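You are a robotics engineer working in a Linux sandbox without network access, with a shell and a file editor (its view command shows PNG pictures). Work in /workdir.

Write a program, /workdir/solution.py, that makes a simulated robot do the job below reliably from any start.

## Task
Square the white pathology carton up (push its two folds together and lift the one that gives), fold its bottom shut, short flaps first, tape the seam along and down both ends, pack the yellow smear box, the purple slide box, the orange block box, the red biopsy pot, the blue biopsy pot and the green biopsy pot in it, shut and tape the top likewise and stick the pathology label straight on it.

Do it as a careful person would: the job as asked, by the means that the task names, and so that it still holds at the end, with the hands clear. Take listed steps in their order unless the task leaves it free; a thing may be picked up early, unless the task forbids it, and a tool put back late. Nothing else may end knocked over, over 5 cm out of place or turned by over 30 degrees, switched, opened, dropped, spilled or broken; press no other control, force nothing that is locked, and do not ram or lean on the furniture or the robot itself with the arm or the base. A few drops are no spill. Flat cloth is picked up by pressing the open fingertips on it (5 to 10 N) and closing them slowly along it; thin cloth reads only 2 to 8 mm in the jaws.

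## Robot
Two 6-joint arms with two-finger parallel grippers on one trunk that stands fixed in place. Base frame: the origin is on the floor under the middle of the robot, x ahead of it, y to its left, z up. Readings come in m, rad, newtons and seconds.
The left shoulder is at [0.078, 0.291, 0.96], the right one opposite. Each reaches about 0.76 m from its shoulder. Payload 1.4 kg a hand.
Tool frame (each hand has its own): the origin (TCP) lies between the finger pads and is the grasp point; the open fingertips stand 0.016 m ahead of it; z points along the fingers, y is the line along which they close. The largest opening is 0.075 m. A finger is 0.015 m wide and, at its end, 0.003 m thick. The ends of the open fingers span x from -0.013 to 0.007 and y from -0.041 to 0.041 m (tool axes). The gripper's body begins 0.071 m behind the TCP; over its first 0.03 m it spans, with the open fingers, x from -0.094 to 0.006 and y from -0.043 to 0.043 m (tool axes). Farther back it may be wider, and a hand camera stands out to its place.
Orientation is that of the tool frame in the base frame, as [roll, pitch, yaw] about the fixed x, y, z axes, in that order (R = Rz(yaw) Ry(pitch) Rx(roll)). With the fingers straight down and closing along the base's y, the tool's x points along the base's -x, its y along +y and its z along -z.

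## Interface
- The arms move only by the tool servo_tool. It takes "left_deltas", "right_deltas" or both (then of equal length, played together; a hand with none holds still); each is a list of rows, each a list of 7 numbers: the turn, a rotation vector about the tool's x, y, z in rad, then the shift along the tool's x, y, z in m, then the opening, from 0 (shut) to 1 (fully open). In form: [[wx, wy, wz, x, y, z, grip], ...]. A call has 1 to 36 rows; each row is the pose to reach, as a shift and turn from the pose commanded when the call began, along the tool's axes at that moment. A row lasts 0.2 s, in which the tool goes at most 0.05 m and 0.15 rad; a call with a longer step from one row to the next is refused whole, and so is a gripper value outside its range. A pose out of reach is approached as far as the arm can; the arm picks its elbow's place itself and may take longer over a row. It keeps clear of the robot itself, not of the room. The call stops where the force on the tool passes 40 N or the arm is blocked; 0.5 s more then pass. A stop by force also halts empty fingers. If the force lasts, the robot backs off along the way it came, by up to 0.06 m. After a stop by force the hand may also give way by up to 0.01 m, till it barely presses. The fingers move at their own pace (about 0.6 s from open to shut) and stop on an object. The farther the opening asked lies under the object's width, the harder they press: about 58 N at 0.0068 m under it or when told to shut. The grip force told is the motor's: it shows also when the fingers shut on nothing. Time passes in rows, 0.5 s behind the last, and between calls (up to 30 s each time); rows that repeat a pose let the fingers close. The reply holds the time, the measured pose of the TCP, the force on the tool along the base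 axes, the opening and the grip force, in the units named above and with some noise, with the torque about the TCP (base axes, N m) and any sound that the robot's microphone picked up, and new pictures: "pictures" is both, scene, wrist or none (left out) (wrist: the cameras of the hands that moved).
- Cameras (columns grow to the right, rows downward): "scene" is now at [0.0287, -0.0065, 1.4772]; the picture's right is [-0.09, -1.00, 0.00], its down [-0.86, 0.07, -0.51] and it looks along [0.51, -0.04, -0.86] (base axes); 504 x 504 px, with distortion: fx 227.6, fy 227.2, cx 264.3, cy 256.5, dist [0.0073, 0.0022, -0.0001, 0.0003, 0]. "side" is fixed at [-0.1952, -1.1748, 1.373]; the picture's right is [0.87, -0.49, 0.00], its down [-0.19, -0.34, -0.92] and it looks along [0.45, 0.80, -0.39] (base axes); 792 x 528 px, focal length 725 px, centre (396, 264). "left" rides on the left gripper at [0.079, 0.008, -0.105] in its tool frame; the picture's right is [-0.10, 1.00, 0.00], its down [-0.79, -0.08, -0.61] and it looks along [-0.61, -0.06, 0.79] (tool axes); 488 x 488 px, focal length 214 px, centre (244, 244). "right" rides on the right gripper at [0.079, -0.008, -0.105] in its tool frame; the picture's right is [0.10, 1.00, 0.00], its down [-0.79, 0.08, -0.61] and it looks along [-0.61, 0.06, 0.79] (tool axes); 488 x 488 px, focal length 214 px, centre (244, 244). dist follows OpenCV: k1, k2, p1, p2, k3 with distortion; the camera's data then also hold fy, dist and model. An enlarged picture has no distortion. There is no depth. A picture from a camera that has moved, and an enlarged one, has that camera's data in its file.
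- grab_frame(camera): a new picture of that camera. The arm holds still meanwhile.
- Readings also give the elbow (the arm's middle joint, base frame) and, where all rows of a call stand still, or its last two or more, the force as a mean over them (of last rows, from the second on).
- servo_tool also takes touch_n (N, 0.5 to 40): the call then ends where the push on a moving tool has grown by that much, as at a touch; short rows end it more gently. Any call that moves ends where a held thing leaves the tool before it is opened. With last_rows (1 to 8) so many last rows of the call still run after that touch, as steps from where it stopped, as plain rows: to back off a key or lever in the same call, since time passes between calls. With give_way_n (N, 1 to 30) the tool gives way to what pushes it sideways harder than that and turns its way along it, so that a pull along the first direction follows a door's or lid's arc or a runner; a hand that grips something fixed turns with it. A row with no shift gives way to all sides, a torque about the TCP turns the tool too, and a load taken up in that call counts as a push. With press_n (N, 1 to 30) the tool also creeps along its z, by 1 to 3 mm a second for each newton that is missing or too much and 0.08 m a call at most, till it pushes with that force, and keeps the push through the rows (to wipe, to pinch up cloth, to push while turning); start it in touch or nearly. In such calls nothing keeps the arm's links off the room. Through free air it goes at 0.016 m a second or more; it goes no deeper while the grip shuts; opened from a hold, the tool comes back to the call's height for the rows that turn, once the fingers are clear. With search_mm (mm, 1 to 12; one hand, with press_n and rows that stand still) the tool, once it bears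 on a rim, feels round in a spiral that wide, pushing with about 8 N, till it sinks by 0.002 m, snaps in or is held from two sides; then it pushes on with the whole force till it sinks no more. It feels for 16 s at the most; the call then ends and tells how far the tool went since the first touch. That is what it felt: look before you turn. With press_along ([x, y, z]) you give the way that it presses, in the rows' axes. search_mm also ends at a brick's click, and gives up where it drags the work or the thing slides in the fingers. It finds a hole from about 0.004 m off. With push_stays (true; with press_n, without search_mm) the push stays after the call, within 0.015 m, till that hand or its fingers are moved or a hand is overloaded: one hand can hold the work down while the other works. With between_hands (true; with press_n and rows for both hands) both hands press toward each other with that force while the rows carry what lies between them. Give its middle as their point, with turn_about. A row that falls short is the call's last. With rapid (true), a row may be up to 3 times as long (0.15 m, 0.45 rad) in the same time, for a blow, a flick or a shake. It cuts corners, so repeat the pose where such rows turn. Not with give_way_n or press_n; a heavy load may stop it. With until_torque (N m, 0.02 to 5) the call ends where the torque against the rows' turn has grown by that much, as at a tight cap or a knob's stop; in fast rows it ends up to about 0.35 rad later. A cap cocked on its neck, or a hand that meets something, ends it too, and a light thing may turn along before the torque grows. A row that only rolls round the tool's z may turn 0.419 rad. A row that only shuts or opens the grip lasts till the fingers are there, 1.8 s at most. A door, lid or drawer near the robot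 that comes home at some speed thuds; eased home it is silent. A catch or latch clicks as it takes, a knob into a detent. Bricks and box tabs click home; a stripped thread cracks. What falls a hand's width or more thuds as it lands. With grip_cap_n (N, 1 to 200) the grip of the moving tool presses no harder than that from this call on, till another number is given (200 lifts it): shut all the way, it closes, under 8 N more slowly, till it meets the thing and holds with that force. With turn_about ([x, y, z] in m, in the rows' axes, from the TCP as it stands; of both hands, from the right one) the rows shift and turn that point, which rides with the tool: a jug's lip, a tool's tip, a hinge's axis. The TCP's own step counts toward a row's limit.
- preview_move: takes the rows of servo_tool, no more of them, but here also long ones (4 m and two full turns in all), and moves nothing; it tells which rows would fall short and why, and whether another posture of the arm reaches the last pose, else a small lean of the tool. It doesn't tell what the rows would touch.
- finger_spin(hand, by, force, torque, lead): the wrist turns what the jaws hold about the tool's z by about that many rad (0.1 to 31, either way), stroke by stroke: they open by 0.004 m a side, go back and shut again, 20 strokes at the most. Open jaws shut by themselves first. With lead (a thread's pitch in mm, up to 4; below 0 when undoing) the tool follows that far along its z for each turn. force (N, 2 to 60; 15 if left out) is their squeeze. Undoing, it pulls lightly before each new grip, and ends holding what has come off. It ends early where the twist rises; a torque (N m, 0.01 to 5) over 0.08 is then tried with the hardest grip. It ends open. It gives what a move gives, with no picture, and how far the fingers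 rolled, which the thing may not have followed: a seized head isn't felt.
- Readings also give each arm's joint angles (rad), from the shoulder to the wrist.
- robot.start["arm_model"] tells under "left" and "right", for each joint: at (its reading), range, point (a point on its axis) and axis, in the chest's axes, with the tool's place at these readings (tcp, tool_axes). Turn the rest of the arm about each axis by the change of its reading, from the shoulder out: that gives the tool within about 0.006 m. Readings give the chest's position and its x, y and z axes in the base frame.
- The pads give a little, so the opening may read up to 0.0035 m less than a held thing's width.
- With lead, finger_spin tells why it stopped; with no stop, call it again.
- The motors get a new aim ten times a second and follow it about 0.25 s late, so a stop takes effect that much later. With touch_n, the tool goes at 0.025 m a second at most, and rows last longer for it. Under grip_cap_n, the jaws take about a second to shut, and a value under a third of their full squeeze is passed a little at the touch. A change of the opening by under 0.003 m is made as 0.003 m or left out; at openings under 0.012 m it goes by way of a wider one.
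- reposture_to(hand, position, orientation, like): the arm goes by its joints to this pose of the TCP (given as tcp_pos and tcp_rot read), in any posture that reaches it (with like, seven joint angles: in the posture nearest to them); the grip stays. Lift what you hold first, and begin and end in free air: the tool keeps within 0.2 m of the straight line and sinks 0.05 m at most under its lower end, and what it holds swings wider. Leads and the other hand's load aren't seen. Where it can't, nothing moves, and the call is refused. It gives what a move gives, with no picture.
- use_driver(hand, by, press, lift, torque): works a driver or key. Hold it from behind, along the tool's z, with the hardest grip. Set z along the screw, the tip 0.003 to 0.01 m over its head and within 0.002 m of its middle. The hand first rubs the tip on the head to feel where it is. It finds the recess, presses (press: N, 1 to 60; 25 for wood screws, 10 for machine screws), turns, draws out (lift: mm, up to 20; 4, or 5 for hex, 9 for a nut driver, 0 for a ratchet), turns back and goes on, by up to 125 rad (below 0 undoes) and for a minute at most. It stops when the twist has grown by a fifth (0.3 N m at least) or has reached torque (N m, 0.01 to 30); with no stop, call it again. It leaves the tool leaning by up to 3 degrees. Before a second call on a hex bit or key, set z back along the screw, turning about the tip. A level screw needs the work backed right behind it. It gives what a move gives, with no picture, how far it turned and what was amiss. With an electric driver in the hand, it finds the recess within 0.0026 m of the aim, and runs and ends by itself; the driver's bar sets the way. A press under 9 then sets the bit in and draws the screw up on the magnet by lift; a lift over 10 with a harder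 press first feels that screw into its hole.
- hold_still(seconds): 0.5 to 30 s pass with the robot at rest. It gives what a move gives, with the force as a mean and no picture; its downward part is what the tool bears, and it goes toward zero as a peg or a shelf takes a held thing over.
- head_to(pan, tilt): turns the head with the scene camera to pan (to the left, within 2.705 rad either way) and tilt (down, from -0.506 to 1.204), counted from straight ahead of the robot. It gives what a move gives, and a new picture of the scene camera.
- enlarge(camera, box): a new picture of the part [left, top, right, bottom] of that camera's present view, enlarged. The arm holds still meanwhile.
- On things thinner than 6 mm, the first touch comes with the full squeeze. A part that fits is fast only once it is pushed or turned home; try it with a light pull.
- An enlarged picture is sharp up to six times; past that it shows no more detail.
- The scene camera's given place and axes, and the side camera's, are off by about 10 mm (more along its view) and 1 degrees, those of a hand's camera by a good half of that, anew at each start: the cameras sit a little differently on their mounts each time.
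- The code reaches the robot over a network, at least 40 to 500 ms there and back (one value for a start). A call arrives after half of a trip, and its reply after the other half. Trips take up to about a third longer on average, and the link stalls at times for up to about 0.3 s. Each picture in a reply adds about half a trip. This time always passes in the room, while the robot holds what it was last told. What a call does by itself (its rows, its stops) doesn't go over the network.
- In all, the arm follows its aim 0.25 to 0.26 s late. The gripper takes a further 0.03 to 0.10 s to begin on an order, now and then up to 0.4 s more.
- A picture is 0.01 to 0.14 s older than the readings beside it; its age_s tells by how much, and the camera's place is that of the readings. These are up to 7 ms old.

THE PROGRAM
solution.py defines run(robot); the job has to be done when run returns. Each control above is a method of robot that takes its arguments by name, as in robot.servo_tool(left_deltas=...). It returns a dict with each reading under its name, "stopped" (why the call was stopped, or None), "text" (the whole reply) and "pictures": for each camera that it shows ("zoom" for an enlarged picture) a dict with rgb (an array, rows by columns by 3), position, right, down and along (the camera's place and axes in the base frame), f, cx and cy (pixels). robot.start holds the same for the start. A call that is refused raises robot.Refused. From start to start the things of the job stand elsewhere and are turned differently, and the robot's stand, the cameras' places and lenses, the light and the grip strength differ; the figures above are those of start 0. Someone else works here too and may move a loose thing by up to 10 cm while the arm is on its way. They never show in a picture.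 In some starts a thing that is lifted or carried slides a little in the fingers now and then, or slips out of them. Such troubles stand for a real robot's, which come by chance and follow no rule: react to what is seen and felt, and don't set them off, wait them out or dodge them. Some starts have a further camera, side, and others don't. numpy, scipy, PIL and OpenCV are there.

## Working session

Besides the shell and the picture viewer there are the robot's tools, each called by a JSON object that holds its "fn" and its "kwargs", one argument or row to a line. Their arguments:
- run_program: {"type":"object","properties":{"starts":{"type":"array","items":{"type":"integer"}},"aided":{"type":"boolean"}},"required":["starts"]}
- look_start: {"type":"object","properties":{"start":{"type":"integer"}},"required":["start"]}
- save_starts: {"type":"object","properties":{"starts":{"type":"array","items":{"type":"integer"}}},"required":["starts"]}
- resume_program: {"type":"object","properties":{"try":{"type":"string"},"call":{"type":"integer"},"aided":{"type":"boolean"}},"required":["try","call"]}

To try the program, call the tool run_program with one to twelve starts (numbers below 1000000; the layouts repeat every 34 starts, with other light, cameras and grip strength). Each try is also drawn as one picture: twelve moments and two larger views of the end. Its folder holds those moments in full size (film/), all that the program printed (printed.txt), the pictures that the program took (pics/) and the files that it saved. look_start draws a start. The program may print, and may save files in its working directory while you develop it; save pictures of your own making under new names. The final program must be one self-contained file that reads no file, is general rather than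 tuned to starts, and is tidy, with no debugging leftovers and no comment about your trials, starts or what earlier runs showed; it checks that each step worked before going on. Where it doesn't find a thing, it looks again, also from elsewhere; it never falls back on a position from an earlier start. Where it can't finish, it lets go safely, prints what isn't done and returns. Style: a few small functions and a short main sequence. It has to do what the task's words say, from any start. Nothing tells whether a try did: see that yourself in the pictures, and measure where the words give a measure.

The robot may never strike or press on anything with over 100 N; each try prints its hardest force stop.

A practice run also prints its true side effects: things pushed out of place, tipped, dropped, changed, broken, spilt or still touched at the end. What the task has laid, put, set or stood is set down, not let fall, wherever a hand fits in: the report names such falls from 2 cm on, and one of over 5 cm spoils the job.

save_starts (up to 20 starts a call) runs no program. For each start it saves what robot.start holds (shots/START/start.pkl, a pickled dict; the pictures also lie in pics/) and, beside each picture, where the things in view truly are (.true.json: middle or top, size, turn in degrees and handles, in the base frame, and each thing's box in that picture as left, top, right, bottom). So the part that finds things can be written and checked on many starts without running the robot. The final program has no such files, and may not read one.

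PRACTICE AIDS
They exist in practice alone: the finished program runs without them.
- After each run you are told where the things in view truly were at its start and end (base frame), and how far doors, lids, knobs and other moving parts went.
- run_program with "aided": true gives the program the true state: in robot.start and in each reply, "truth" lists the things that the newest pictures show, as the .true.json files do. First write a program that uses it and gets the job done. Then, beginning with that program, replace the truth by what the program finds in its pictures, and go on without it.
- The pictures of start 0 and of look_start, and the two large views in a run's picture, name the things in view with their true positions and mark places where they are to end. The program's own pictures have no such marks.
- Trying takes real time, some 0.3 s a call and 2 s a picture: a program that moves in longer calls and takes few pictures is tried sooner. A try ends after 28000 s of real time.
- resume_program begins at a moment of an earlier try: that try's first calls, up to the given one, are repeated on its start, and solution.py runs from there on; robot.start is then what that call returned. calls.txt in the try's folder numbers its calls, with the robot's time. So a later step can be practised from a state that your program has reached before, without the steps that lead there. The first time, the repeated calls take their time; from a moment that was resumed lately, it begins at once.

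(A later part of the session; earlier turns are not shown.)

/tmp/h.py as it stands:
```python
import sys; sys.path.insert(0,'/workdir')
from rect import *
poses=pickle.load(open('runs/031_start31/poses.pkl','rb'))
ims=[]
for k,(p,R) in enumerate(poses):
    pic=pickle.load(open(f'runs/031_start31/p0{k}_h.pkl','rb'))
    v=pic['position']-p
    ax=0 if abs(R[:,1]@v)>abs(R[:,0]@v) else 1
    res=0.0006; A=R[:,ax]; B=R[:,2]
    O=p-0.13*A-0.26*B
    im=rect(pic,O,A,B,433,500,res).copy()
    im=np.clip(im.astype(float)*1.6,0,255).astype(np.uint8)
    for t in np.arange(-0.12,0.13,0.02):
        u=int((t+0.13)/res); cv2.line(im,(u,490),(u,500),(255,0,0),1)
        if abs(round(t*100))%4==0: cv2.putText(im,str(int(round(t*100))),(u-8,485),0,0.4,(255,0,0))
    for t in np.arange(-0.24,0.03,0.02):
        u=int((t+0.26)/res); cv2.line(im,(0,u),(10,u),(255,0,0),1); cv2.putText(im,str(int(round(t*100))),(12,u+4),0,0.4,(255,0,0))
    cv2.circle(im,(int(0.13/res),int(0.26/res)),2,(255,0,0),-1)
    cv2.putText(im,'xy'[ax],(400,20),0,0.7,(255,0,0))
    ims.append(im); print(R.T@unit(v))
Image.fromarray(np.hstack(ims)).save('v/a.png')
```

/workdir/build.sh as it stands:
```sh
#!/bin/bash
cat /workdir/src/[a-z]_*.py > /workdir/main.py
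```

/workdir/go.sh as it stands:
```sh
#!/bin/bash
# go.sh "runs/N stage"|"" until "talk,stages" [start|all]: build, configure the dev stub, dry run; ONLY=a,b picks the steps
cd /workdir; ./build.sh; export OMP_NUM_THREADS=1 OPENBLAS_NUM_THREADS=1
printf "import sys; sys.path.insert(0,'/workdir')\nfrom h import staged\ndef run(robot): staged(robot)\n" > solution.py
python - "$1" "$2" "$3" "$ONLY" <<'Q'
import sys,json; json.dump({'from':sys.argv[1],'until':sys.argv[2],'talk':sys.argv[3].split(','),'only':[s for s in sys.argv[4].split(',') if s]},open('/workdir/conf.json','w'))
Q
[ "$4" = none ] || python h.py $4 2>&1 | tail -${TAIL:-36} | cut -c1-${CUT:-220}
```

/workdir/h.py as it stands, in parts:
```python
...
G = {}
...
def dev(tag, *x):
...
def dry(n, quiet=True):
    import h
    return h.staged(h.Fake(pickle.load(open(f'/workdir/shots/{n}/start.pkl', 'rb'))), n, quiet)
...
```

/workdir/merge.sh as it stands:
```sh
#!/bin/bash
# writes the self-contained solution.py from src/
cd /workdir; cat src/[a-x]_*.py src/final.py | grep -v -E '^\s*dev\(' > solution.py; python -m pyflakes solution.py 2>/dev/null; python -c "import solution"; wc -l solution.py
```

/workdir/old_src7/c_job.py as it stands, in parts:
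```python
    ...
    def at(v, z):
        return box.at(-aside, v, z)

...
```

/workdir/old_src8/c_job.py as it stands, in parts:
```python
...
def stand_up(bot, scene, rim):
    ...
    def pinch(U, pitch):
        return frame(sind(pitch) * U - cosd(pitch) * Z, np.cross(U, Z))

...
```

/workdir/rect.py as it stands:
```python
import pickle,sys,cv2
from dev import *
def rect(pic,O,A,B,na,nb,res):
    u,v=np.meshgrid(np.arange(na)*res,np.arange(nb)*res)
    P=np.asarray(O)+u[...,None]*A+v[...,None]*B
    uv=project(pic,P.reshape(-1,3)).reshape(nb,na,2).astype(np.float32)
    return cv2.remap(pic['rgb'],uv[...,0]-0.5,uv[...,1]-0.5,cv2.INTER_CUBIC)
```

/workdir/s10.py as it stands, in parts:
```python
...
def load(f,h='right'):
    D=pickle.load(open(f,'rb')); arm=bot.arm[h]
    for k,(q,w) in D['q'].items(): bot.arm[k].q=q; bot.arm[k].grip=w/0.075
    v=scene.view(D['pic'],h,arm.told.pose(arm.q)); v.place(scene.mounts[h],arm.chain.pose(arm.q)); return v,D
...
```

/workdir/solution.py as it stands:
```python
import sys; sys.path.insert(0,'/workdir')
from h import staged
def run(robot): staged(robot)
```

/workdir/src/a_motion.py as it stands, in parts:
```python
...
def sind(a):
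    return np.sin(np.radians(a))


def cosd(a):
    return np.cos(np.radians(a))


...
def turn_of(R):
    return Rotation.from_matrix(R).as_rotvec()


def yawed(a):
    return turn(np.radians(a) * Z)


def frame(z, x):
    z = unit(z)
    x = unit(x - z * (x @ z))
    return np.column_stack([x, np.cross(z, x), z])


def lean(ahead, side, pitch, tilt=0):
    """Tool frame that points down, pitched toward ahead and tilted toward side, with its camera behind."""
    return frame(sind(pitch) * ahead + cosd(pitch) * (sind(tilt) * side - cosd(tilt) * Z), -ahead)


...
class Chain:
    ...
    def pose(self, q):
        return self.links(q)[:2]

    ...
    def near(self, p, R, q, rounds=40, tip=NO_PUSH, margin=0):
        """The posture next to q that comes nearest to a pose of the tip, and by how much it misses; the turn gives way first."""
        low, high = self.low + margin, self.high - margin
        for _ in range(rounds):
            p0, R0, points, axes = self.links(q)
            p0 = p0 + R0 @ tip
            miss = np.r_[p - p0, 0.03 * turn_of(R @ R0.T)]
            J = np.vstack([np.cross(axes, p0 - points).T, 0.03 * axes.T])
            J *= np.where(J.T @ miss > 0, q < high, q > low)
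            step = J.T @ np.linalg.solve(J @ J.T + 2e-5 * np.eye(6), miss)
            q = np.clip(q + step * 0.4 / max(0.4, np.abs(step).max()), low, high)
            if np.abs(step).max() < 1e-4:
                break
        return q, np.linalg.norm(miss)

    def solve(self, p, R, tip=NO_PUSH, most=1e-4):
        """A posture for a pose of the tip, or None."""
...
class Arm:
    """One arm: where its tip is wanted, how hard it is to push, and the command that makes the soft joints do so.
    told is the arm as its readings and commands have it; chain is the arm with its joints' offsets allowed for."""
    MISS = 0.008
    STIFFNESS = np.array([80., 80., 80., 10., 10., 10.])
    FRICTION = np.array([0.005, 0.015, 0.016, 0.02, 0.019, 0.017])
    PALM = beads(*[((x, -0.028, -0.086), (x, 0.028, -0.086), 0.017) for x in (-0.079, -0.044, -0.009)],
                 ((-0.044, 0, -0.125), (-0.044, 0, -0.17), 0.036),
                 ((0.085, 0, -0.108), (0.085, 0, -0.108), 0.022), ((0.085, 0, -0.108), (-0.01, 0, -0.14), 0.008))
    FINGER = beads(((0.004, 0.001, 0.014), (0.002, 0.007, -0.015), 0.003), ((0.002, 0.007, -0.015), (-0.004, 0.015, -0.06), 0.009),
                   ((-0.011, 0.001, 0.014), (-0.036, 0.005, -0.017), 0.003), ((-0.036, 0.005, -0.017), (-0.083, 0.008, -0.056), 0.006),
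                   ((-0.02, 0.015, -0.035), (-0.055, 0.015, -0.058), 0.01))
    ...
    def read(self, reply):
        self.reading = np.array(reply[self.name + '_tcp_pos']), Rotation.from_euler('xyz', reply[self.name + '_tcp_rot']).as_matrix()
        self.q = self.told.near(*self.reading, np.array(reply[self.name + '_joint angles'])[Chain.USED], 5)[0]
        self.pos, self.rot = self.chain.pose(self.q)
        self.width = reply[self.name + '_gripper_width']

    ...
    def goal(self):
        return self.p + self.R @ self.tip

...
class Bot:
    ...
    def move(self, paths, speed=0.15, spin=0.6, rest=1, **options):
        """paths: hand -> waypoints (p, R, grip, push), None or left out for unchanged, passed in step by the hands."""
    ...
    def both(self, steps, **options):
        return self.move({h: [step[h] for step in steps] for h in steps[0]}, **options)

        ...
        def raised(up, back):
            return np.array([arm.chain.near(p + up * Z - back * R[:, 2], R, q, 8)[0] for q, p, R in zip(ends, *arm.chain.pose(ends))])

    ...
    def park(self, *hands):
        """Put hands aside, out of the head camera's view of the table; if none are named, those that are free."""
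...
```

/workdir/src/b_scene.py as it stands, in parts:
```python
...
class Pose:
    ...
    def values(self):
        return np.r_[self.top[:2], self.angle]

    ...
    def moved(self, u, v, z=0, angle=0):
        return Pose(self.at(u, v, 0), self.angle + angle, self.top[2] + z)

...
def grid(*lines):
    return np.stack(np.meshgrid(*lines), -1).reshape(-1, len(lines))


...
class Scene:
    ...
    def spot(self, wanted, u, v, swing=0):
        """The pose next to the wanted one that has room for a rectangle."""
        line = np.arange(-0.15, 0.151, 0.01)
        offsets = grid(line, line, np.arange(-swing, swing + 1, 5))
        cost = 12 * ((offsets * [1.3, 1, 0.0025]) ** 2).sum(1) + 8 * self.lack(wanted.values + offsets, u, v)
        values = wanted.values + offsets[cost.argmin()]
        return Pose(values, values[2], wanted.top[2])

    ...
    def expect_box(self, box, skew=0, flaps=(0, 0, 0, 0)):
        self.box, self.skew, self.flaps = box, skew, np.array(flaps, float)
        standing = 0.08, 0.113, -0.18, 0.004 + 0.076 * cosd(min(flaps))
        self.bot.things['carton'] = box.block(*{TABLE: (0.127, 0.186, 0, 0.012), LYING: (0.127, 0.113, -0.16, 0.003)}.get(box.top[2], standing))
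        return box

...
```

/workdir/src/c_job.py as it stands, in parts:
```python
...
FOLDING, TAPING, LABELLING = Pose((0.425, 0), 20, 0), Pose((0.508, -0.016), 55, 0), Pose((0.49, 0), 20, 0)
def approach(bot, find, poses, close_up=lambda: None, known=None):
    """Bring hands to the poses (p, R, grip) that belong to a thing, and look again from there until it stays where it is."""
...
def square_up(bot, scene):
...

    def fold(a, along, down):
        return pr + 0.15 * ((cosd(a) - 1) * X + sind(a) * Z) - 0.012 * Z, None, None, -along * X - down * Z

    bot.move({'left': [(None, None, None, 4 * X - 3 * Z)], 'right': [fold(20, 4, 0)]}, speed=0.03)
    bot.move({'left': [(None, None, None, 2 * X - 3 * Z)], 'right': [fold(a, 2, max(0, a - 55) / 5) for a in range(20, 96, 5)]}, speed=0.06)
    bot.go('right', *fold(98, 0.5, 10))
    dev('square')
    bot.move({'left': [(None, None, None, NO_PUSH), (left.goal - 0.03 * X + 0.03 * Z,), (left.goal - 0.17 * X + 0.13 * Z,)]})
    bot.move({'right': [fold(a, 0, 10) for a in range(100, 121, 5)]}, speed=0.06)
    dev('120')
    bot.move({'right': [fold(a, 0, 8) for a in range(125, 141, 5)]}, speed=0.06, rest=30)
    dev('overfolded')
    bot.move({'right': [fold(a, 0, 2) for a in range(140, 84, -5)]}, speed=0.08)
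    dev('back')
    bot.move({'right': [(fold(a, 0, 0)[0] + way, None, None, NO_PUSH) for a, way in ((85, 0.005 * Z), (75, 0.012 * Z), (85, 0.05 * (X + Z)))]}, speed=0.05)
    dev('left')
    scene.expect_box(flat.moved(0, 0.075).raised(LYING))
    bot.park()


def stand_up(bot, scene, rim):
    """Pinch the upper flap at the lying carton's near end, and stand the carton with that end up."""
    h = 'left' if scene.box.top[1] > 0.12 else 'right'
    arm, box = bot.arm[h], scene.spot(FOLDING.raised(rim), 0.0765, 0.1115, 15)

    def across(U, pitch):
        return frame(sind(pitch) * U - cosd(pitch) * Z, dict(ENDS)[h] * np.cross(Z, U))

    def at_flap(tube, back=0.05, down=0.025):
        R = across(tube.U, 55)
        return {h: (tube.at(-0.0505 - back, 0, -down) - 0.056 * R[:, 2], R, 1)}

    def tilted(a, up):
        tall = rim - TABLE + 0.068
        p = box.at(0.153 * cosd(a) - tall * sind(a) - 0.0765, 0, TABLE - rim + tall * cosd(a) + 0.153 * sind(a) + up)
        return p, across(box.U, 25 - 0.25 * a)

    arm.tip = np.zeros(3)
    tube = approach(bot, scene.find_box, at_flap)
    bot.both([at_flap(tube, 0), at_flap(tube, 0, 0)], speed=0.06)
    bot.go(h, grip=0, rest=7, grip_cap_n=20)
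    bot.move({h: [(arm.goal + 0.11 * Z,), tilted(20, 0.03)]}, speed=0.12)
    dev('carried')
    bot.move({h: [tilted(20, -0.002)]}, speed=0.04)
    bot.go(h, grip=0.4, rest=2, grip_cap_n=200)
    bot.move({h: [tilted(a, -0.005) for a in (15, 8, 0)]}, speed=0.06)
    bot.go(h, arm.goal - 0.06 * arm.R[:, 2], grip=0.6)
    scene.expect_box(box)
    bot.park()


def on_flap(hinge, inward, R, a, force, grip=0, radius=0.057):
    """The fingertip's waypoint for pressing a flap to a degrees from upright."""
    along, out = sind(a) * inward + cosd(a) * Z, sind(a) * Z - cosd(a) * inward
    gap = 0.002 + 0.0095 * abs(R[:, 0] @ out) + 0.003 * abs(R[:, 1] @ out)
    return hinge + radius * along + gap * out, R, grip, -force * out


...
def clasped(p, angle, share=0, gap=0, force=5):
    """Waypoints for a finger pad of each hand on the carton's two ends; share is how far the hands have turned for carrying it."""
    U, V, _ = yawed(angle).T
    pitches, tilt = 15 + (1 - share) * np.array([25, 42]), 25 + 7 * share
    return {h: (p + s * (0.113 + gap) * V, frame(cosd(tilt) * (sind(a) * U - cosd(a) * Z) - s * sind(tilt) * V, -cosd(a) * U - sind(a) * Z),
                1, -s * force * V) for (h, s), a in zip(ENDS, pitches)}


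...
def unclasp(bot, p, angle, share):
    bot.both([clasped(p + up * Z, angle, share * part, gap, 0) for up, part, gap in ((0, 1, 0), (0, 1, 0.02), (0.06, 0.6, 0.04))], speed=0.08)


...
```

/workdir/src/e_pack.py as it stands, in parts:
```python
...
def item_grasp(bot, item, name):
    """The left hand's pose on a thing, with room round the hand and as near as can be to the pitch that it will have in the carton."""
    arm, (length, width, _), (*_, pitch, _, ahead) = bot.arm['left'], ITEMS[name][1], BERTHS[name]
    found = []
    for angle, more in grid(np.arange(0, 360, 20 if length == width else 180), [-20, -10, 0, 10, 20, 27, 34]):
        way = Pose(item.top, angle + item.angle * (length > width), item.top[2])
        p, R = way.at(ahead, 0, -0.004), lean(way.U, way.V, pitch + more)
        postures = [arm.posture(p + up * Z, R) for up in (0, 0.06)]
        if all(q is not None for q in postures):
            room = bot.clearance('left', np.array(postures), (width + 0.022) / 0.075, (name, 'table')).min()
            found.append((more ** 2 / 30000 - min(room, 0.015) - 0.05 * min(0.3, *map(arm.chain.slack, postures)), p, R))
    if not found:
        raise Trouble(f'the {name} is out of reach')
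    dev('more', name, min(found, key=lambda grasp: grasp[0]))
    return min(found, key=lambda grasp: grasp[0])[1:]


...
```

```bash
cd /workdir && cat h.py
```

```text
"""dev harness"""
import os, sys, pickle, json, time, traceback
from PIL import Image
import main as m
from main import *
np.set_printoptions(precision=3, suppress=True, linewidth=200)
def ii(v): return '[' + ' '.join(str(int(round(x))) for x in np.ravel(v)) + ']'
def short(n): return n.replace('white pathology carton', 'C')
def conf(): return json.load(open('/workdir/conf.json'))
G = {}
def line(up=2):
    f = sys._getframe(up)
    while f.f_code.co_name in ('go', 'both', 'track', 'move', 'travel', 'approach', 'park', 'play', '<listcomp>', 'settle'): f = f.f_back
    return f'{f.f_code.co_name[:8]}:{f.f_lineno}'
class DevBot(Bot):
    def __init__(self, robot):
        self.n = 0; self.T = {'pathology label': {}}; self.fresh = []; self.stage = ''; self.worst = {}; self.pn = 0
        Bot.__init__(self, robot); self.upd(robot.start); self.side = robot.start['pictures'].get('side')
    @property
    def fake(self): return isinstance(self.robot, Fake)
    def upd(self, r):
        if r.get('pictures') and r.get('truth') is not None:
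            self.fresh = [short(t['name']) for t in r['truth']]
            for t in r['truth']: self.T[short(t['name'])] = t
    def call(self, name, **kw):
        reply = Bot.call(self, name, **kw); self.n += 1; self.upd(reply)
        odd = [l for l in reply.get('text', '').split('\n') if l and not l.startswith(('time', 'left_', 'right_', 'chest', 'head', 'left joints', 'right joints', 'heard', 'stops so far'))]
        if odd and name not in ('enlarge', 'grab_frame', 'head_to'): print('   NOTE', self.n, self.stage, str(odd)[:200])
        if name == 'servo_tool' and not self.fake and 'trace' in conf()['talk'] and self.stage in conf()['talk']:
            print('   T', self.n, line(), *[h[0] + ii((a.at - a.goal) * 1000) + 'q' + ii((a.q - a.wanted) * 100) + 'a' + ii((a.asked - a.wanted) * 100) for h, a in self.arm.items() if h + '_deltas' in kw])
        if self.heard('thud') or self.heard('crack'): print('   SOUND', self.n, self.stage, self.sounds())
        return reply
    def move(self, paths, **kw):
        ok = Bot.move(self, paths, **kw)
        if self.fake:
            for h in paths:
                but = [k for k in self.things if k in ('carton', 'table', *G.get('skip', ()))] + (['gun', 'handle'] if line().startswith(('take_gun', 'lay_gun')) else list(ITEMS) if line().startswith('take_ite') else ['feeder'] if line().startswith('take_lab') else [])
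                g = float(self.clearance(h, self.arm[h].wanted, but=but)); s = self.arm[h].chain.slack(self.arm[h].wanted)
                if os.environ.get('GAPS'): print(line(), h[0], round(g, 3), round(s, 2), end=' | ')
                for key, val in ((h[0] + 'gap', g), (h[0] + 'slack', s)):
                    if val < self.worst.get(key, (9,))[0]: self.worst[key] = (round(float(val), 3), line())
        return ok
    def route(self, h, goal, grip, but):
        if os.environ.get('NOROUTE'): return goal[None]
        a = self.arm[h]; w = Bot.route(self, h, goal, grip, but); extra = np.linalg.norm(np.diff(np.vstack([a.wanted, w]), axis=0), axis=1).sum() - np.linalg.norm(goal - a.wanted)
        if extra > max(0.8, self.worst.get('detour', (0,))[0]): self.worst['detour'] = (round(float(extra), 1), line())
        return w
    def sounds(self): return ' '.join(l[7:] for l in self.last['text'].split('\n') if l.startswith('heard'))
    def angles(self):
        T = self.T; return ' '.join(f"{''.join(w[0] for w in k.split()[1:])}={T[k]['now']:.0f}" for k in sorted(self.fresh) if 'now' in T[k] and k.startswith('C '))
    def save(self, name, rgb, **data):
        Image.fromarray(rgb).save(f'p{self.pn:03d}_{name}.png')
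        if data: pickle.dump(dict(data, truth={k: self.T[k] for k in self.fresh}, q={h: (a.q, a.width) for h, a in self.arm.items()}, stage=self.stage), open(f'p{self.pn:03d}_{name}.pkl', 'wb'))
        self.pn += 1
def peek(name, P, size=0.5, cam='side'):
    bot, scene = G['bot'], G['scene']; P = np.array(P, float)
    if cam in HANDS: pic = bot.call('grab_frame', camera=cam)['pictures'][cam]
    elif cam == 'side' and bot.side:
        v = View(bot.side, np.zeros(6)); u, w = v.project(P); H, W = v.rgb.shape[:2]; h = min(size / 2 / v.pixel_size(P), W / 2 - 1); hv = h * H / W
        u = np.clip(u, h, W - h); w = np.clip(w, hv, H - hv); pic = bot.call('enlarge', camera=cam, box=[int(u - h), int(w - hv), int(u + h), int(w + hv)])['pictures']['zoom']
    else: pic = scene.look(P, size).picture
    bot.save(name, pic['rgb'], pic=pic, mount=scene.mounts, gains=scene.gains, box=scene.box)
def draw(view, out, col=(255, 0, 255)):
    img = np.ascontiguousarray(view.rgb.clip(0, 255).astype(np.uint8)); i, s, n = view.marks(*out)
    for u, v in view.project(between(out[0], i, s)): cv2.circle(img, (int(u + .5), int(v + .5)), 1, col, -1)
    return img
def dev(tag, *x):
    bot, scene = G['bot'], G['scene']; talk = bot.stage in conf()['talk']
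    if tag == 'miss':
        if x[1] / 0.03 * 57.3 > max(3, bot.worst.get('dev', (0,))[0]): bot.worst['dev'] = (round(x[1] / 0.03 * 57.3), x[0][0] + line(3))
        return
    if tag == 'more':
        more = round(np.degrees(np.arccos(-x[1][2][2, 2])) * np.sign(-x[1][2][2, 0]) - BERTHS[x[0]][2])
        if abs(more) > 10: bot.worst['more ' + x[0][:3]] = (more, '')
        return
    if tag == 'rest' and (talk or bot.fake): bot.worst['rest'] = (ii(x[0] * [100, 100, 1]), round(float(x[1]), 3))
    if tag == 'say' and str(x[0]) == 'bend' and x[1] > 48 and bot.fake: bot.worst['bend'] = (x[1], '')
    if tag == 'say' and str(x[0]) == 'steep' and x[1] < 55 and bot.fake: bot.worst['bend'] = (x[1], 'steep')
    if bot.fake: return
    if tag == 'fit':
        name, view, wire, values, seen, found = x; share = found.sum() / (seen.sum() + 1e-9)
        if name != 'carton': bot.save('fit_' + name.split()[0], draw(view, wire(values)), pic=view.picture, blind=view.blind, mount=scene.mounts, gains=scene.gains, values=values, box=scene.box, flaps=getattr(scene, 'flaps', None))
        if name != 'carton' and (talk and name != 'carton2' or share < 0.7): print('   fit', bot.pn - 1, name[:8], f'{share:.2f}/{seen.sum():.0f}', ii(values * (np.r_[1000, 1000, np.ones(len(values) - 2)] if name not in ('held', 'close') else 1000 if name == 'held' else [1000, 1000, 1, 1000])), bot.angles() if name == 'carton2' else '')
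        return
    if tag == 'hand':
        h, shots, shift, values, share = x; print(f'[{h[0]} {share:.2f}', ii(shift * 1000), ii(np.degrees(values) * 10), end='] ')
        if talk: bot.save('hand', np.vstack([np.hstack([draw(v, flat_wire(scene.box.values))[:330] for v, q in shots[k:k + 4]]) for k in (0, 4)]))
        return
    if not talk or tag == 'rest': return
    if tag == 'roll': print(ii(x[0] @ scene.box.axes * 1000) + bot.sounds()[:4], end=''); return
    if tag == 'say': print('  ', *[v if isinstance(v, str) else np.round(v, 3) for v in x]); return
    snd = bot.sounds(); offs = [h[0] + ii((a.at - a.goal) * 1000) for h, a in bot.arm.items() if a.push.any() or a.weight or a.error() > 0.004]
    if tag == 'items':
        print('  ', *[k.split()[0] + ii((np.array(bot.T[k]['centre']) - scene.box.top) @ scene.box.axes * 1000 + [0, 0, 96]) + f"t{bot.T[k].get('tilt', 0):.0f}" for k in ITEMS if k in bot.fresh and k not in bot.things]); return
    if tag == 'roller':
        a = bot.arm['right']; peek(tag, a.at + 0.08 * Z, 0.42, 'scene'); g = bot.T.get('red tape gun')
        if 'red tape gun' in bot.fresh:
            H, C = np.array(g['handles'][0]), np.array(g['centre']); mid, lie = G['hold']; R = a.rot @ lie; H0 = a.pos + a.rot @ mid; dH, dC = H - H0, C - H0 - R @ [0.0937, 0.016, 0]
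            print('   true-model H, C, roller', *[ii(d @ scene.box.axes * 1000) for d in (dH, dC, dH + (dC - dH) * 2.5)])
        return
    if tag == 'peek': peek(*x); print('  ', bot.pn - 1, x[0], *offs[:1], end=''); return
    else: peek(tag, scene.box.top, 0.55)
    t = bot.T.get('C', {}); print('  ', bot.pn - 1, tag, *[np.round(v, 3) for v in x], snd, bot.angles(), *((t['centre'], t['yaw'], t['tilt']) if 'C' in bot.fresh else ()), *offs)
m.dev = dev
class DevScene(Scene):
    def sight_gun(self, *a): G['hold'] = Scene.sight_gun(self, *a); return G['hold']
    def view(self, picture, *a):
        v = Scene.view(self, picture, *a); v.picture = picture; return v
class FakeScene(Scene):
    def calibrate(self): pass
    def calibrate_hand(self, h):
        for p, R in self.lookouts(h, self.box): self.bot.travel(h, p, R, 1)
        self.bot.park()
    def survey(self):
        D = pickle.load(open(f'/workdir/fake/{self.layout}.pkl', 'rb')); self.free, self.inside = D['free'], D['inside']
        self.expect_box(D['box']); self.home = self.expect_gun(D['gun']); self.expect_label(D['label'])
        for k, p in D['items'].items(): self.expect_item(k, p)
    def find_flat(self): return self.box
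    def find_box(self, *a): return self.box
    def close_up(self, h, wire, pose): return pose
    def find_gun(self, hand=None): return self.gun
    def sight_gun(self, place, axes): lie = axes.T @ turn([0, 0.06, 0]); return -place * lie[:, 0], lie
    def find_label(self): return self.label
    def sight_label(self, *a): return np.zeros(3), np.zeros(3)
    def find_stuck_label(self): return self.box.moved(-0.034, 0, 0.0025, 90)
    def find_item(self, name, hand=None): return self.items[name]
class Fake:
    def __init__(self, start): self.start = start; self.bot = None
    def __getattr__(self, name):
        def f(**kw):
            r = dict(self.bot.last, stopped=None, truth=None, text='', pictures={})
            if name == 'servo_tool':
                for h in HANDS:
                    st = np.diff(np.vstack([np.zeros(7), kw.get(h + '_deltas', [[0] * 7])]), axis=0)
                    if np.linalg.norm(st[:, 3:6], axis=1).max() > 0.15 or np.linalg.norm(st[:, :3], axis=1).max() > 0.45: print('STEP too long', h, self.bot.stage)
            for h, a in self.bot.arm.items():
                p, R = a.told.pose(a.wanted); r[h + '_tcp_pos'] = p; r[h + '_tcp_rot'] = Rotation.from_matrix(R).as_euler('xyz'); r[h + '_joint angles'] = np.insert(a.wanted, 2, 0); r[h + '_gripper_width'] = 0.075 * a.grip
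            return r
        return f
def staged(robot, layout=None, quiet=False):
    C = conf(); steps = list(m.STEPS); names = [n for n, f in steps]; fake = isinstance(robot, Fake); log = []
    if C.get('only'): steps = [(n, getattr(m, n, None) or dict(steps)[n]) for n in C['only']]
    if C['from'] and not quiet:
        run, stage = C['from'].split(); bot, scene = pickle.load(open(f'/workdir/{run}/ck_{stage}.pkl', 'rb')); bot.robot = robot; bot.pn = 0
        if not C.get('only'): steps = steps[names.index(stage) + 1:]
        if fake: scene.__class__ = FakeScene
    else:
        bot = DevBot(robot); scene = (FakeScene if fake else DevScene)(bot); scene.layout = layout
    if fake: robot.bot = bot
    G.update(bot=bot, scene=scene)
    if fake: m.holds = lambda *a: True
    for name, f in steps:
        bot.stage = name; bot.worst = {}; t = time.time()
        try: f(bot, scene)
        except Trouble as e:
            tb = [x for x in traceback.extract_tb(e.__traceback__) if x.name not in ('staged', '<lambda>', 'go', 'both', 'move', 'travel', 'reach', 'route', '<listcomp>')]
            msg = f"FAIL {name} {' '.join(f'{x.name[:8]}:{x.lineno}' for x in tb)} {e}"
            if quiet: return log + [msg]
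            print(msg, 'call', bot.n); break
        if not fake: bot.robot = None; pickle.dump((bot, scene), open(f'ck_{name}.pkl', 'wb')); bot.robot = robot
        if quiet: log += [f'{name} {k}={v[0]}@{v[1]}' for k, v in bot.worst.items() if k in ('bend', 'dev') or k.startswith('more') or k == 'detour' and v[0] > 2.5 or k == 'rest' and v[1] < 0.015 or k[1:] == 'gap' and v[0] < float(os.environ.get('G', -0.003)) or k[1:] == 'slack' and v[0] < float(os.environ.get('S', 0.01))]
        elif fake: print('==', name, *[f'{k}={v[0]}@{v[1]}' for k, v in bot.worst.items()], f'{time.time() - t:.1f}s')
        else: print(f'== {name} {bot.n}', end=' ' if name not in C['talk'] else '\n')
        if name == C['until']: break
    return log
def dry(n, quiet=True):
    import h
    return h.staged(h.Fake(pickle.load(open(f'/workdir/shots/{n}/start.pkl', 'rb'))), n, quiet)
if __name__ == '__main__':
    if sys.argv[1:] == ['all']:
        with multiprocessing.Pool(os.cpu_count()) as pool:
            for n, log in enumerate(pool.map(dry, range(34))):
                if log: print(n, *[l.replace("'", '') for l in log], sep=' | ')
    else: dry(int(sys.argv[1]) if len(sys.argv) > 1 else 31, False)
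```

```bash
cd /workdir && python - <<'Q'
import re
p='src/c_job.py'; s=open(p).read()
s=s.replace("return frame(sind(pitch) * U - cosd(pitch) * Z, dict(ENDS)[h] * np.cross(Z, U))","return frame(sind(pitch) * U - cosd(pitch) * Z, np.cross(U, Z))")
s=s.replace("return p, across(box.U, 25 - 0.25 * a)","return p, across(box.U, 25 + 0.25 * a)")
open(p,'w').write(s)
p='src/e_pack.py'; s=open(p).read()
s=s.replace("""    for angle, more in grid(np.arange(0, 360, 20 if length == width else 180), [-20, -10, 0, 10, 20, 27, 34]):""","""    angles, tilts = (np.arange(0, 360, 20), [0]) if length == width else ([0, 180], [-24, -12, 0, 12, 24])
    for angle, more, tilt in grid(angles, [-20, -10, 0, 10, 20, 27, 34], tilts):""")
s=s.replace("lean(way.U, way.V, pitch + more)","lean(way.U, way.V, pitch + more, tilt)")
s=s.replace("found.append((more ** 2 / 30000 - min","found.append((more ** 2 / 30000 + tilt ** 2 / 20000 - min")
open(p,'w').write(s)
Q
NOROUTE=1 CUT=300 TAIL=40 G=-0.008 S=0 ./go.sh "" rub "" all
```

```text
1 | shorts2 rgap=-0.009@plough:1182
2 | shorts2 rgap=-0.009@plough:1178
3 | stand dev=11@rstand_up:1147
4 | shorts2 rgap=-0.009@plough:1178
5 | FAIL stand stand_up:1144 approach:1049 the left hand cannot reach [0.278 0.172 0.9  ]
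6 | square rgap=-0.02@square_u:1091
13 | shorts2 rgap=-0.009@plough:1178
15 | FAIL stand stand_up:1144 approach:1049 the left hand cannot reach [0.288 0.112 0.9  ]
17 | shorts2 rgap=-0.009@plough:1178
18 | shorts2 rgap=-0.009@plough:1178
19 | slide rgap=-0.009@slide_fl:1071 | FAIL stand stand_up:1147 the left hand cannot reach [0.373 0.065 1.045]
20 | FAIL stand stand_up:1144 approach:1049 the left hand cannot reach [0.268 0.172 0.9  ]
22 | square rgap=-0.012@square_u:1091
23 | stand dev=11@rstand_up:1151 | shift dev=5@lpinch:1217 | pack dev=13@lput_item:1565
25 | FAIL stand stand_up:1144 approach:1049 the left hand cannot reach [0.278 0.112 0.9  ]
26 | FAIL stand stand_up:1144 approach:1049 the left hand cannot reach [0.211 0.143 0.9  ]
28 | square lgap=-0.038@square_u:1113 | shorts2 rgap=-0.009@plough:1182
29 | FAIL tipover tip_over:1332 unclasp:1314 the right hand cannot reach [ 0.582 -0.132  0.892]
30 | FAIL stand stand_up:1147 the left hand cannot reach [0.367 0.07  1.044]
31 | pack more ora=-20@
32 | FAIL stand stand_up:1144 approach:1049 the left hand cannot reach [0.268 0.112 0.9  ]
33 | shorts2 rgap=-0.009@plough:1178 | peel bend=72@
```

```bash
cd /workdir && cat > t22.py <<'Q'
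import pickle, numpy as np
from main import *
np.set_printoptions(precision=2, suppress=True, linewidth=200)
st=pickle.load(open('shots/31/start.pkl','rb'))
arms={h:Arm(h,st) for h in HANDS}
print(arms['left'].chain.low, arms['left'].chain.high)
def across(U,pitch,s): return frame(sind(pitch)*U-cosd(pitch)*Z, s*np.cross(Z,U))
for name,p,ang,pitch in [('flap',(0.278,0.172,0.9),5,55),('flap',(0.211,0.143,0.9),5,55),('flap',(0.28,0.06,0.9),5,55),('flap',(0.28,0.0,0.9),5,55),('tilt',(0.373,0.065,1.045),20,30),('tilt',(0.373,0.065,1.045),10,30),('tilt',(0.373,0.065,1.045),0,30),('tilt',(0.373,0.0,1.045),20,30)]:
    for h in HANDS:
        for s in (1,-1):
            a=arms[h]; R=across(yawed(ang)[:,0],pitch,s); q=a.chain.solve(np.array(p),R,most=1)
            p0,R0=a.chain.pose(q); print(name,p,ang,h,s,q,round(np.linalg.norm(p0-p),3),round(np.degrees(np.linalg.norm(turn_of(R0@R.T)))))
Q
python t22.py; for n in 5 26 29 23; do python - <<Q
import pickle
from main import *
D=pickle.load(open('/workdir/fake/$n.pkl','rb')); print($n, D['box'].values.round(2), D['gun'].values.round(2))
Q
done; python t21.py 5 26 29 23 19 30
```

```text
[-2.58 -1.54  0.03 -1.54  0.03 -2.06] [3.02 2.06 3.05 1.54 3.11 2.06]
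flap (0.278, 0.172, 0.9) 5 left 1 [ 1.13 -0.18  2.66  0.2   2.45 -0.57] 0.0 0
flap (0.278, 0.172, 0.9) 5 left -1 [ 0.77 -0.83  3.01  0.1   2.17  2.02] 0.009 8
flap (0.278, 0.172, 0.9) 5 right 1 [ 1.34  0.52  2.05 -0.33  2.48  2.02] 0.001 21
flap (0.278, 0.172, 0.9) 5 right -1 [ 1.42  0.97  1.02  0.83  2.49 -0.41] 0.0 0
flap (0.211, 0.143, 0.9) 5 left 1 [ 1.48 -0.02  2.49  0.67  2.53 -0.  ] 0.0 0
flap (0.211, 0.143, 0.9) 5 left -1 [ 1.69  0.35  2.6   1.14  2.7  -2.02] 0.001 25
flap (0.211, 0.143, 0.9) 5 right 1 [ 1.5   0.44  2.3  -0.54  2.6   2.02] 0.001 27
flap (0.211, 0.143, 0.9) 5 right -1 [ 1.55  0.86  1.21  0.92  2.52 -0.19] 0.0 0
flap (0.28, 0.06, 0.9) 5 left 1 [ 1.28  0.25  2.2   0.42  2.5  -0.34] 0.0 0
flap (0.28, 0.06, 0.9) 5 left -1 [ 1.38  0.71  2.1   1.42  2.94 -2.02] 0.001 34
flap (0.28, 0.06, 0.9) 5 right 1 [1.3  0.2  2.33 0.01 2.49 2.02] 0.014 25
flap (0.28, 0.06, 0.9) 5 right -1 [ 1.37  0.53  1.8   0.43  2.47 -0.48] 0.0 0
flap (0.28, 0.0, 0.9) 5 left 1 [ 1.33  0.45  1.9   0.57  2.51 -0.27] 0.0 0
flap (0.28, 0.0, 0.9) 5 left -1 [ 1.22  0.07  2.71 -0.54  2.46  2.02] 0.001 24
flap (0.28, 0.0, 0.9) 5 right 1 [ 1.24  0.01  2.55 -0.04  2.45  2.02] 0.013 22
flap (0.28, 0.0, 0.9) 5 right -1 [ 1.33  0.33  2.1   0.28  2.46 -0.53] 0.0 0
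tilt (0.373, 0.065, 1.045) 20 left 1 [ 0.88  0.46  1.09  1.4   2.06 -0.39] 0.0 0
tilt (0.373, 0.065, 1.045) 20 left -1 [ 0.65 -0.03  1.71  0.98  1.83  2.02] 0.001 28
tilt (0.373, 0.065, 1.045) 20 right 1 [0.87 0.33 1.3  1.04 1.82 2.02] 0.0 1
tilt (0.373, 0.065, 1.045) 20 right -1 [ 1.04  0.59  0.91  1.23  1.9  -0.95] 0.0 0
tilt (0.373, 0.065, 1.045) 10 left 1 [ 0.89  0.35  1.25  1.27  2.02 -0.57] 0.0 0
tilt (0.373, 0.065, 1.045) 10 left -1 [ 0.65 -0.02  1.71  0.99  1.82  2.02] 0.001 18
tilt (0.373, 0.065, 1.045) 10 right 1 [0.87 0.33 1.31 1.04 1.84 2.02] 0.0 10
tilt (0.373, 0.065, 1.045) 10 right -1 [ 1.05  0.73  0.66  1.4   1.97 -0.76] 0.0 0
tilt (0.373, 0.065, 1.045) 0 left 1 [ 0.88  0.26  1.38  1.15  1.97 -0.76] 0.0 0
tilt (0.373, 0.065, 1.045) 0 left -1 [ 0.65 -0.02  1.71  0.99  1.82  2.02] 0.0 8
tilt (0.373, 0.065, 1.045) 0 right 1 [0.88 0.32 1.32 1.03 1.86 2.02] 0.001 20
tilt (0.373, 0.065, 1.045) 0 right -1 [ 1.06  0.83  0.49  1.5   2.03 -0.6 ] 0.0 3
tilt (0.373, 0.0, 1.045) 20 left 1 [ 0.98  0.67  0.76  1.5   2.09 -0.32] 0.0 4
tilt (0.373, 0.0, 1.045) 20 left -1 [0.79 0.12 1.56 0.97 1.87 2.02] 0.001 35
tilt (0.373, 0.0, 1.045) 20 right 1 [0.74 0.13 1.55 0.97 1.76 1.92] 0.0 0
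tilt (0.373, 0.0, 1.045) 20 right -1 [ 0.96  0.32  1.31  1.07  1.86 -1.03] 0.0 0
5 [ 0.47  0.07 16.  ] [ 0.41 -0.21  8.55]
26 [  0.35   0.08 -33.  ] [ 0.35 -0.25 25.73]
29 [ 0.51 -0.06  5.  ] [ 0.43 -0.36  5.79]
23 [ 0.52 -0.11 -1.  ] [ 0.4  -0.41  0.  ]
```

```bash
cd /workdir && sed -i 's/return frame(sind(pitch) \* U - cosd(pitch) \* Z, np.cross(U, Z))/return frame(sind(pitch) * U - cosd(pitch) * Z, dict(ENDS)[h] * np.cross(Z, U))/' src/c_job.py && NOROUTE=1 CUT=300 TAIL=40 G=-0.01 S=0 ./go.sh "" rub "" all
```

```text
3 | stand dev=11@rstand_up:1147
5 | FAIL stand stand_up:1147 the left hand cannot reach [0.399 0.014 1.053]
6 | square rgap=-0.02@square_u:1091
15 | FAIL stand stand_up:1147 the left hand cannot reach [ 0.409 -0.006  1.053]
19 | FAIL stand stand_up:1147 the left hand cannot reach [0.409 0.004 1.053]
20 | FAIL stand stand_up:1152 the left hand cannot reach [0.487 0.047 1.007]
22 | square rgap=-0.012@square_u:1091
23 | stand dev=11@rstand_up:1151 | shift dev=5@lpinch:1217 | pack dev=13@lput_item:1565
25 | FAIL stand stand_up:1147 the left hand cannot reach [ 0.409 -0.006  1.053]
26 | FAIL stand stand_up:1147 the left hand cannot reach [0.39  0.023 1.053]
28 | square lgap=-0.038@square_u:1113
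29 | FAIL tipover tip_over:1332 unclasp:1314 the right hand cannot reach [ 0.582 -0.132  0.892]
30 | FAIL stand stand_up:1147 the left hand cannot reach [ 0.409 -0.006  1.053]
31 | pack more ora=-20@
32 | FAIL stand stand_up:1147 the left hand cannot reach [ 0.409 -0.006  1.053]
33 | peel bend=72@
```

View /workdir/v/a.png

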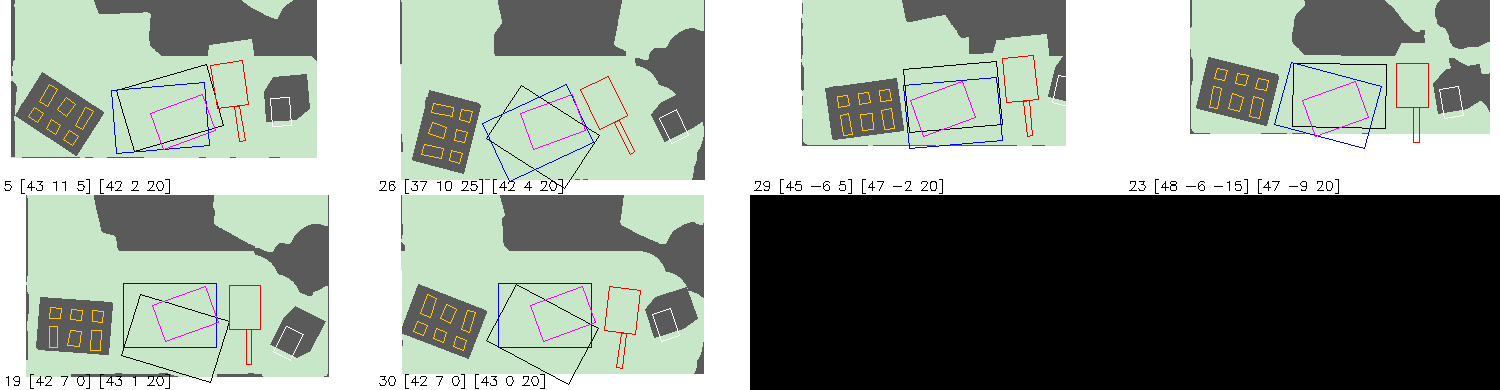

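```bash
cd /workdir && python - <<'Q'
p='src/c_job.py'; s=open(p).read()
a=s.index("def stand_up"); b=s.index("def on_flap")
s=s[:a]+'''def stand_up(bot, scene, rim):
    """Pinch the upper flap at the lying carton's near end, and stand the carton with that end up."""
    arm, box = bot.arm['right'], scene.spot(FOLDING.raised(rim), 0.0765, 0.1115, 15)

    def across(U, pitch):
        return frame(sind(pitch) * U - cosd(pitch) * Z, np.cross(U, Z))

    def at_flap(tube, back=0.05, down=0.025):
        R = across(tube.U, 55)
        return {'right': (tube.at(-0.0505 - back, 0, -down) - 0.056 * R[:, 2], R, 1)}

    def tilted(a, up):
        tall = rim - TABLE + 0.068
        p = box.at(0.153 * cosd(a) - tall * sind(a) - 0.0765, 0, TABLE - rim + tall * cosd(a) + 0.153 * sind(a) + up)
        return p, across(box.U, 25 + 0.25 * a)

    arm.tip = np.zeros(3)
    tube = approach(bot, scene.find_box, at_flap)
    bot.both([at_flap(tube, 0), at_flap(tube, 0, 0)], speed=0.06)
    bot.go('right', grip=0, rest=7, grip_cap_n=20)
    bot.move({'right': [(arm.goal + 0.11 * Z - 0.4 * max(arm.goal[1], 0) * np.array([0, 1, 0]),), tilted(20, 0.03)]}, speed=0.12)
    dev('carried')
    bot.go('right', *tilted(20, -0.002), speed=0.04)
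    bot.go('right', grip=0.4, rest=2, grip_cap_n=200)
    bot.move({'right': [tilted(a, -0.005) for a in (15, 8, 0)]}, speed=0.06)
    bot.go('right', arm.goal - 0.06 * arm.R[:, 2], grip=0.6)
    scene.expect_box(box)
    bot.park()


'''+s[b:]
s=s.replace("(0.06, 0.6, 0.04))], speed=0.08)","(0.05, 0.5, 0.03))], speed=0.08)")
open(p,'w').write(s)
Q
NOROUTE=1 CUT=300 TAIL=40 G=-0.01 S=0 ./go.sh "" rub "" all
```

```text
6 | square rgap=-0.02@square_u:1091
19 | peel bend=64@
20 | peel bend=56@
22 | square rgap=-0.012@square_u:1091
23 | stand dev=11@rstand_up:1150 | shift dev=5@lpinch:1216 | pack dev=13@lput_item:1564
28 | square lgap=-0.038@square_u:1113
29 | FAIL tipover tip_over:1331 unclasp:1313 the right hand cannot reach [ 0.582 -0.129  0.889]
31 | pack more ora=-20@
32 | gunturn rest=[24 -46 62]@0.008
33 | peel bend=72@
```

```bash
cd /workdir && sed -i 's/MISS = 0.008/MISS = 0.011/' src/a_motion.py && GAPS=1 NOROUTE=1 CUT=1500 TAIL=40 ./go.sh "" square "" 28 && NOROUTE=1 CUT=300 TAIL=12 ./go.sh "" rub "" 29 && ./merge.sh
```

```text
== survey 3.2s
slide_fl:1071 l 0.107 1.29 | slide_fl:1071 r 0.048 0.9 | slide_fl:1072 l 0.065 0.68 | slide_fl:1072 r 0.071 1.0 | slide_fl:1073 l 0.068 0.72 | slide_fl:1073 r 0.096 1.03 | == slide lgap=0.065@slide_fl:1072 lslack=0.679@slide_fl:1072 rgap=0.048@slide_fl:1071 rslack=0.901@slide_fl:1071 0.3s
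square_u:1089 l -0.006 0.11 | square_u:1089 r 0.02 0.99 | square_u:1091 l -0.006 0.11 | square_u:1091 r 0.01 1.05 | square_u:1093 r 0.014 1.02 | square_u:1095 l -0.002 0.13 | square_u:1095 r 0.028 1.05 | square_u:1096 l -0.002 0.13 | square_u:1096 r 0.028 1.05 | square_u:1101 l -0.002 0.13 | square_u:1101 r 0.034 1.02 | square_u:1101 l -0.002 0.13 | square_u:1101 r 0.04 0.98 | square_u:1101 l -0.002 0.13 | square_u:1101 r 0.041 0.98 | square_u:1101 l -0.002 0.13 | square_u:1101 r 0.041 0.98 | square_u:1101 l -0.002 0.13 | square_u:1101 r 0.041 0.98 | square_u:1101 l -0.002 0.13 | square_u:1101 r 0.041 0.98 | square_u:1101 l -0.002 0.13 | square_u:1101 r 0.041 0.98 | square_u:1109 l -0.002 0.13 | square_u:1109 r 0.055 0.95 | square_u:1110 l -0.002 0.13 | square_u:1110 r 0.147 0.74 | square_u:1111 r 0.141 0.75 | square_u:1113 l -0.038 0.36 | square_u:1114 r 0.125 0.81 | square_u:1116 r 0.095 0.9 | square_u:1118 r 0.156 0.74 | square_u:1120 r 0.173 0.51 | == square lgap=-0.038@square_u:1113 lslack=0.106@square_u:1089 rgap=0.01@square_u:1091 rslack=0.515@square_u:1120 0.3s
== survey 3.6s
== slide lgap=0.082@slide_fl:1072 lslack=1.121@slide_fl:1072 rgap=0.049@slide_fl:1071 rslack=0.916@slide_fl:1072 0.3s
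== square lgap=-0.0@square_u:1091 lslack=0.838@square_u:1113 rgap=-0.004@square_u:1091 rslack=0.66@square_u:1120 0.2s
== stand rgap=0.06@stand_up:1145 rslack=0.04@stand_up:1151 0.2s
== shorts lgap=0.036@fold_sho:1198 lslack=0.479@plough:1181 rgap=0.036@fold_sho:1198 rslack=0.493@plough:1181 0.3s
== gunturn rest=[42 -42 58]@0.049 rgap=0.031@take_gun:1371 rslack=0.6@take_gun:1376 0.3s
== shift lgap=0.156@let_go:1225 lslack=0.381@pinch:1217 0.1s
== longs lgap=0.021@fold_lon:1255 lslack=0.52@fold_lon:1258 rgap=0.056@fold_lon:1254 rslack=0.275@fold_lon:1257 0.2s
== tape lgap=0.011@tape:1475 lslack=0.55@tape:1487 rgap=0.011@tape:1471 rslack=0.229@take_gun:1371 0.4s
FAIL tipover tip_over:1331 unclasp:1313 the right hand cannot reach [ 0.582 -0.129  0.889] call 205
1648 solution.py
```

```bash
cd /workdir && python - <<'Q'
p='src/c_job.py'; s=open(p).read()
s=s.replace("""    bot.move({'left': [(None, None, None, NO_PUSH), (left.goal - 0.03 * X + 0.03 * Z,), (left.goal - 0.17 * X + 0.13 * Z,)]})
""","""    bot.move({'left': [(None, None, None, NO_PUSH), (left.goal - 0.03 * X + 0.04 * Z,)]})
    scene.expect_box(flat.moved(0, 0.075).raised(LYING))
    bot.park('left')
""")
s=s.replace("""    dev('left')
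    scene.expect_box(flat.moved(0, 0.075).raised(LYING))
""","""    dev('left')
""")
open(p,'w').write(s)
Q
cat > t22.py <<'Q'
import pickle, numpy as np
from main import *
np.set_printoptions(precision=2, suppress=True, linewidth=200)
st=pickle.load(open('shots/29/start.pkl','rb'))
arms={h:Arm(h,st) for h in HANDS}
for h,s in ENDS: arms[h].tip=np.array([-0.003, s * 0.0375, 0.016])
for x in (0.52,0.55,0.58):
  for up,share,gap in ((0,1,0),(0,1,0.02),(0.02,0.8,0.025),(0.05,0.5,0.03)):
    W=clasped(np.array([x,0.0,0.877+up]),8,share,gap,0)
    for h in HANDS:
        a=arms[h]; p,R=W[h][:2]; q=a.chain.solve(p,R,a.tip,most=1); p0,R0=a.chain.pose(q)
        print(x,up,h[0],q,round(np.linalg.norm(p0+R0@a.tip-p),3),round(np.degrees(np.linalg.norm(turn_of(R0@R.T)))),end='   ')
    print()
Q
./build.sh; python t22.py
```

```text
0.52 0 l [0.28 0.59 1.44 0.63 1.17 0.44] 0.0 0   0.52 0 r [0.25 0.85 0.99 0.98 1.04 0.13] 0.0 0   
0.52 0 l [0.24 0.57 1.48 0.64 1.15 0.4 ] 0.0 0   0.52 0 r [0.21 0.85 0.99 1.   1.03 0.08] 0.0 0   
0.52 0.02 l [0.25 0.48 1.55 0.59 1.21 0.4 ] 0.0 0   0.52 0.02 r [0.21 0.67 1.25 0.78 1.07 0.08] 0.0 0   
0.52 0.05 l [0.28 0.35 1.63 0.53 1.3  0.38] 0.0 0   0.52 0.05 r [0.22 0.44 1.55 0.49 1.12 0.08] 0.0 0   
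0.55 0 l [0.26 0.72 1.24 0.72 1.16 0.43] 0.0 0   0.55 0 r [0.24 1.07 0.58 1.17 1.04 0.11] 0.0 0   
0.55 0 l [0.23 0.69 1.29 0.72 1.14 0.39] 0.0 0   0.55 0 r [0.2  1.07 0.58 1.19 1.03 0.07] 0.0 0   
0.55 0.02 l [0.24 0.59 1.37 0.66 1.2  0.38] 0.0 0   0.55 0.02 r [0.2  0.81 1.   0.89 1.06 0.06] 0.0 0   
0.55 0.05 l [0.26 0.46 1.47 0.58 1.29 0.37] 0.0 0   0.55 0.05 r [0.21 0.56 1.37 0.56 1.12 0.06] 0.0 0   
0.58 0 l [0.25 0.86 0.99 0.84 1.15 0.41] 0.0 0   0.58 0 r [0.22 1.25 0.24 1.25 1.04 0.13] 0.0 4   
0.58 0 l [0.21 0.83 1.04 0.83 1.14 0.38] 0.0 0   0.58 0 r [0.19 1.25 0.24 1.27 1.03 0.09] 0.0 4   
0.58 0.02 l [0.22 0.72 1.16 0.75 1.19 0.37] 0.0 0   0.58 0.02 r [0.19 1.02 0.61 1.07 1.06 0.05] 0.0 0   
0.58 0.05 l [0.24 0.59 1.29 0.65 1.28 0.35] 0.0 0   0.58 0.05 r [0.2  0.69 1.15 0.64 1.11 0.05] 0.0 0   
```

```bash
cd /workdir && python - <<'Q'
p='src/a_motion.py'; s=open(p).read()
s=s.replace("        low, high = self.low + margin, self.high - margin\n","        low, high = self.low + margin * np.array([1, 1, 9, 1, 1, 1]), self.high - margin\n")
open(p,'w').write(s)
Q
CUT=300 TAIL=40 G=-0.01 S=0 ./go.sh "" rub "" 29 | cut -c1-150; CUT=300 TAIL=40 G=-0.01 S=0 ./go.sh "" square "" 28; ./merge.sh
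```

```text
== survey 3.7s
== slide lgap=0.082@slide_fl:1072 lslack=1.121@slide_fl:1072 rgap=0.049@slide_fl:1071 rslack=0.916@slide_fl:1072 0.5s
== square lgap=-0.0@square_u:1091 lslack=0.852@square_u:1113 rgap=-0.004@square_u:1091 rslack=0.66@square_u:1122 0.5s
== stand detour=1.0@stand_up:1144 rgap=0.06@stand_up:1146 rslack=0.085@stand_up:1152 0.5s
== shorts lgap=0.036@fold_sho:1199 lslack=0.479@plough:1182 rgap=0.036@fold_sho:1199 rslack=0.493@plough:1182 detour=1.4@plough:1175 0.9s
== gunturn rest=[42 -42 58]@0.049 rgap=0.031@take_gun:1372 rslack=0.6@take_gun:1377 0.3s
== shift lgap=0.156@let_go:1226 lslack=0.381@pinch:1218 0.1s
== longs lgap=0.021@fold_lon:1256 lslack=0.52@fold_lon:1259 rgap=0.056@fold_lon:1255 rslack=0.275@fold_lon:1258 0.4s
== tape detour=1.8@lay_gun:1384 lgap=0.011@tape:1476 lslack=0.55@tape:1488 rgap=0.011@tape:1472 rslack=0.229@take_gun:1372 0.8s
FAIL tipover tip_over:1330 the right hand cannot reach [ 0.579 -0.107  0.877] call 204
== survey 2.9s
== slide lgap=0.065@slide_fl:1072 lslack=0.679@slide_fl:1072 rgap=0.048@slide_fl:1071 rslack=0.901@slide_fl:1071 0.4s
== square lgap=-0.017@square_u:1113 lslack=0.072@square_u:1113 rgap=0.01@square_u:1091 rslack=0.515@square_u:1122 0.3s
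1649 solution.py
```

```bash
cd /workdir && cat > t22.py <<'Q'
import h, main, numpy as np
old=main.Arm.reach
def reach(self,p,R,grip,push):
    if h.G['bot'].stage=='tipover' and self.name=='right' and p[0]>0.55:
        q,miss=self.chain.near(p,R,self.wanted,tip=self.tip,margin=0.04); print(p,q,round(miss,4))
    return old(self,p,R,grip,push)
main.Arm.reach=reach
print(h.dry(29))
Q
NOROUTE=1 python t22.py | tail -22
```

```text
['square rgap=-0.004@square_u:1091']
```

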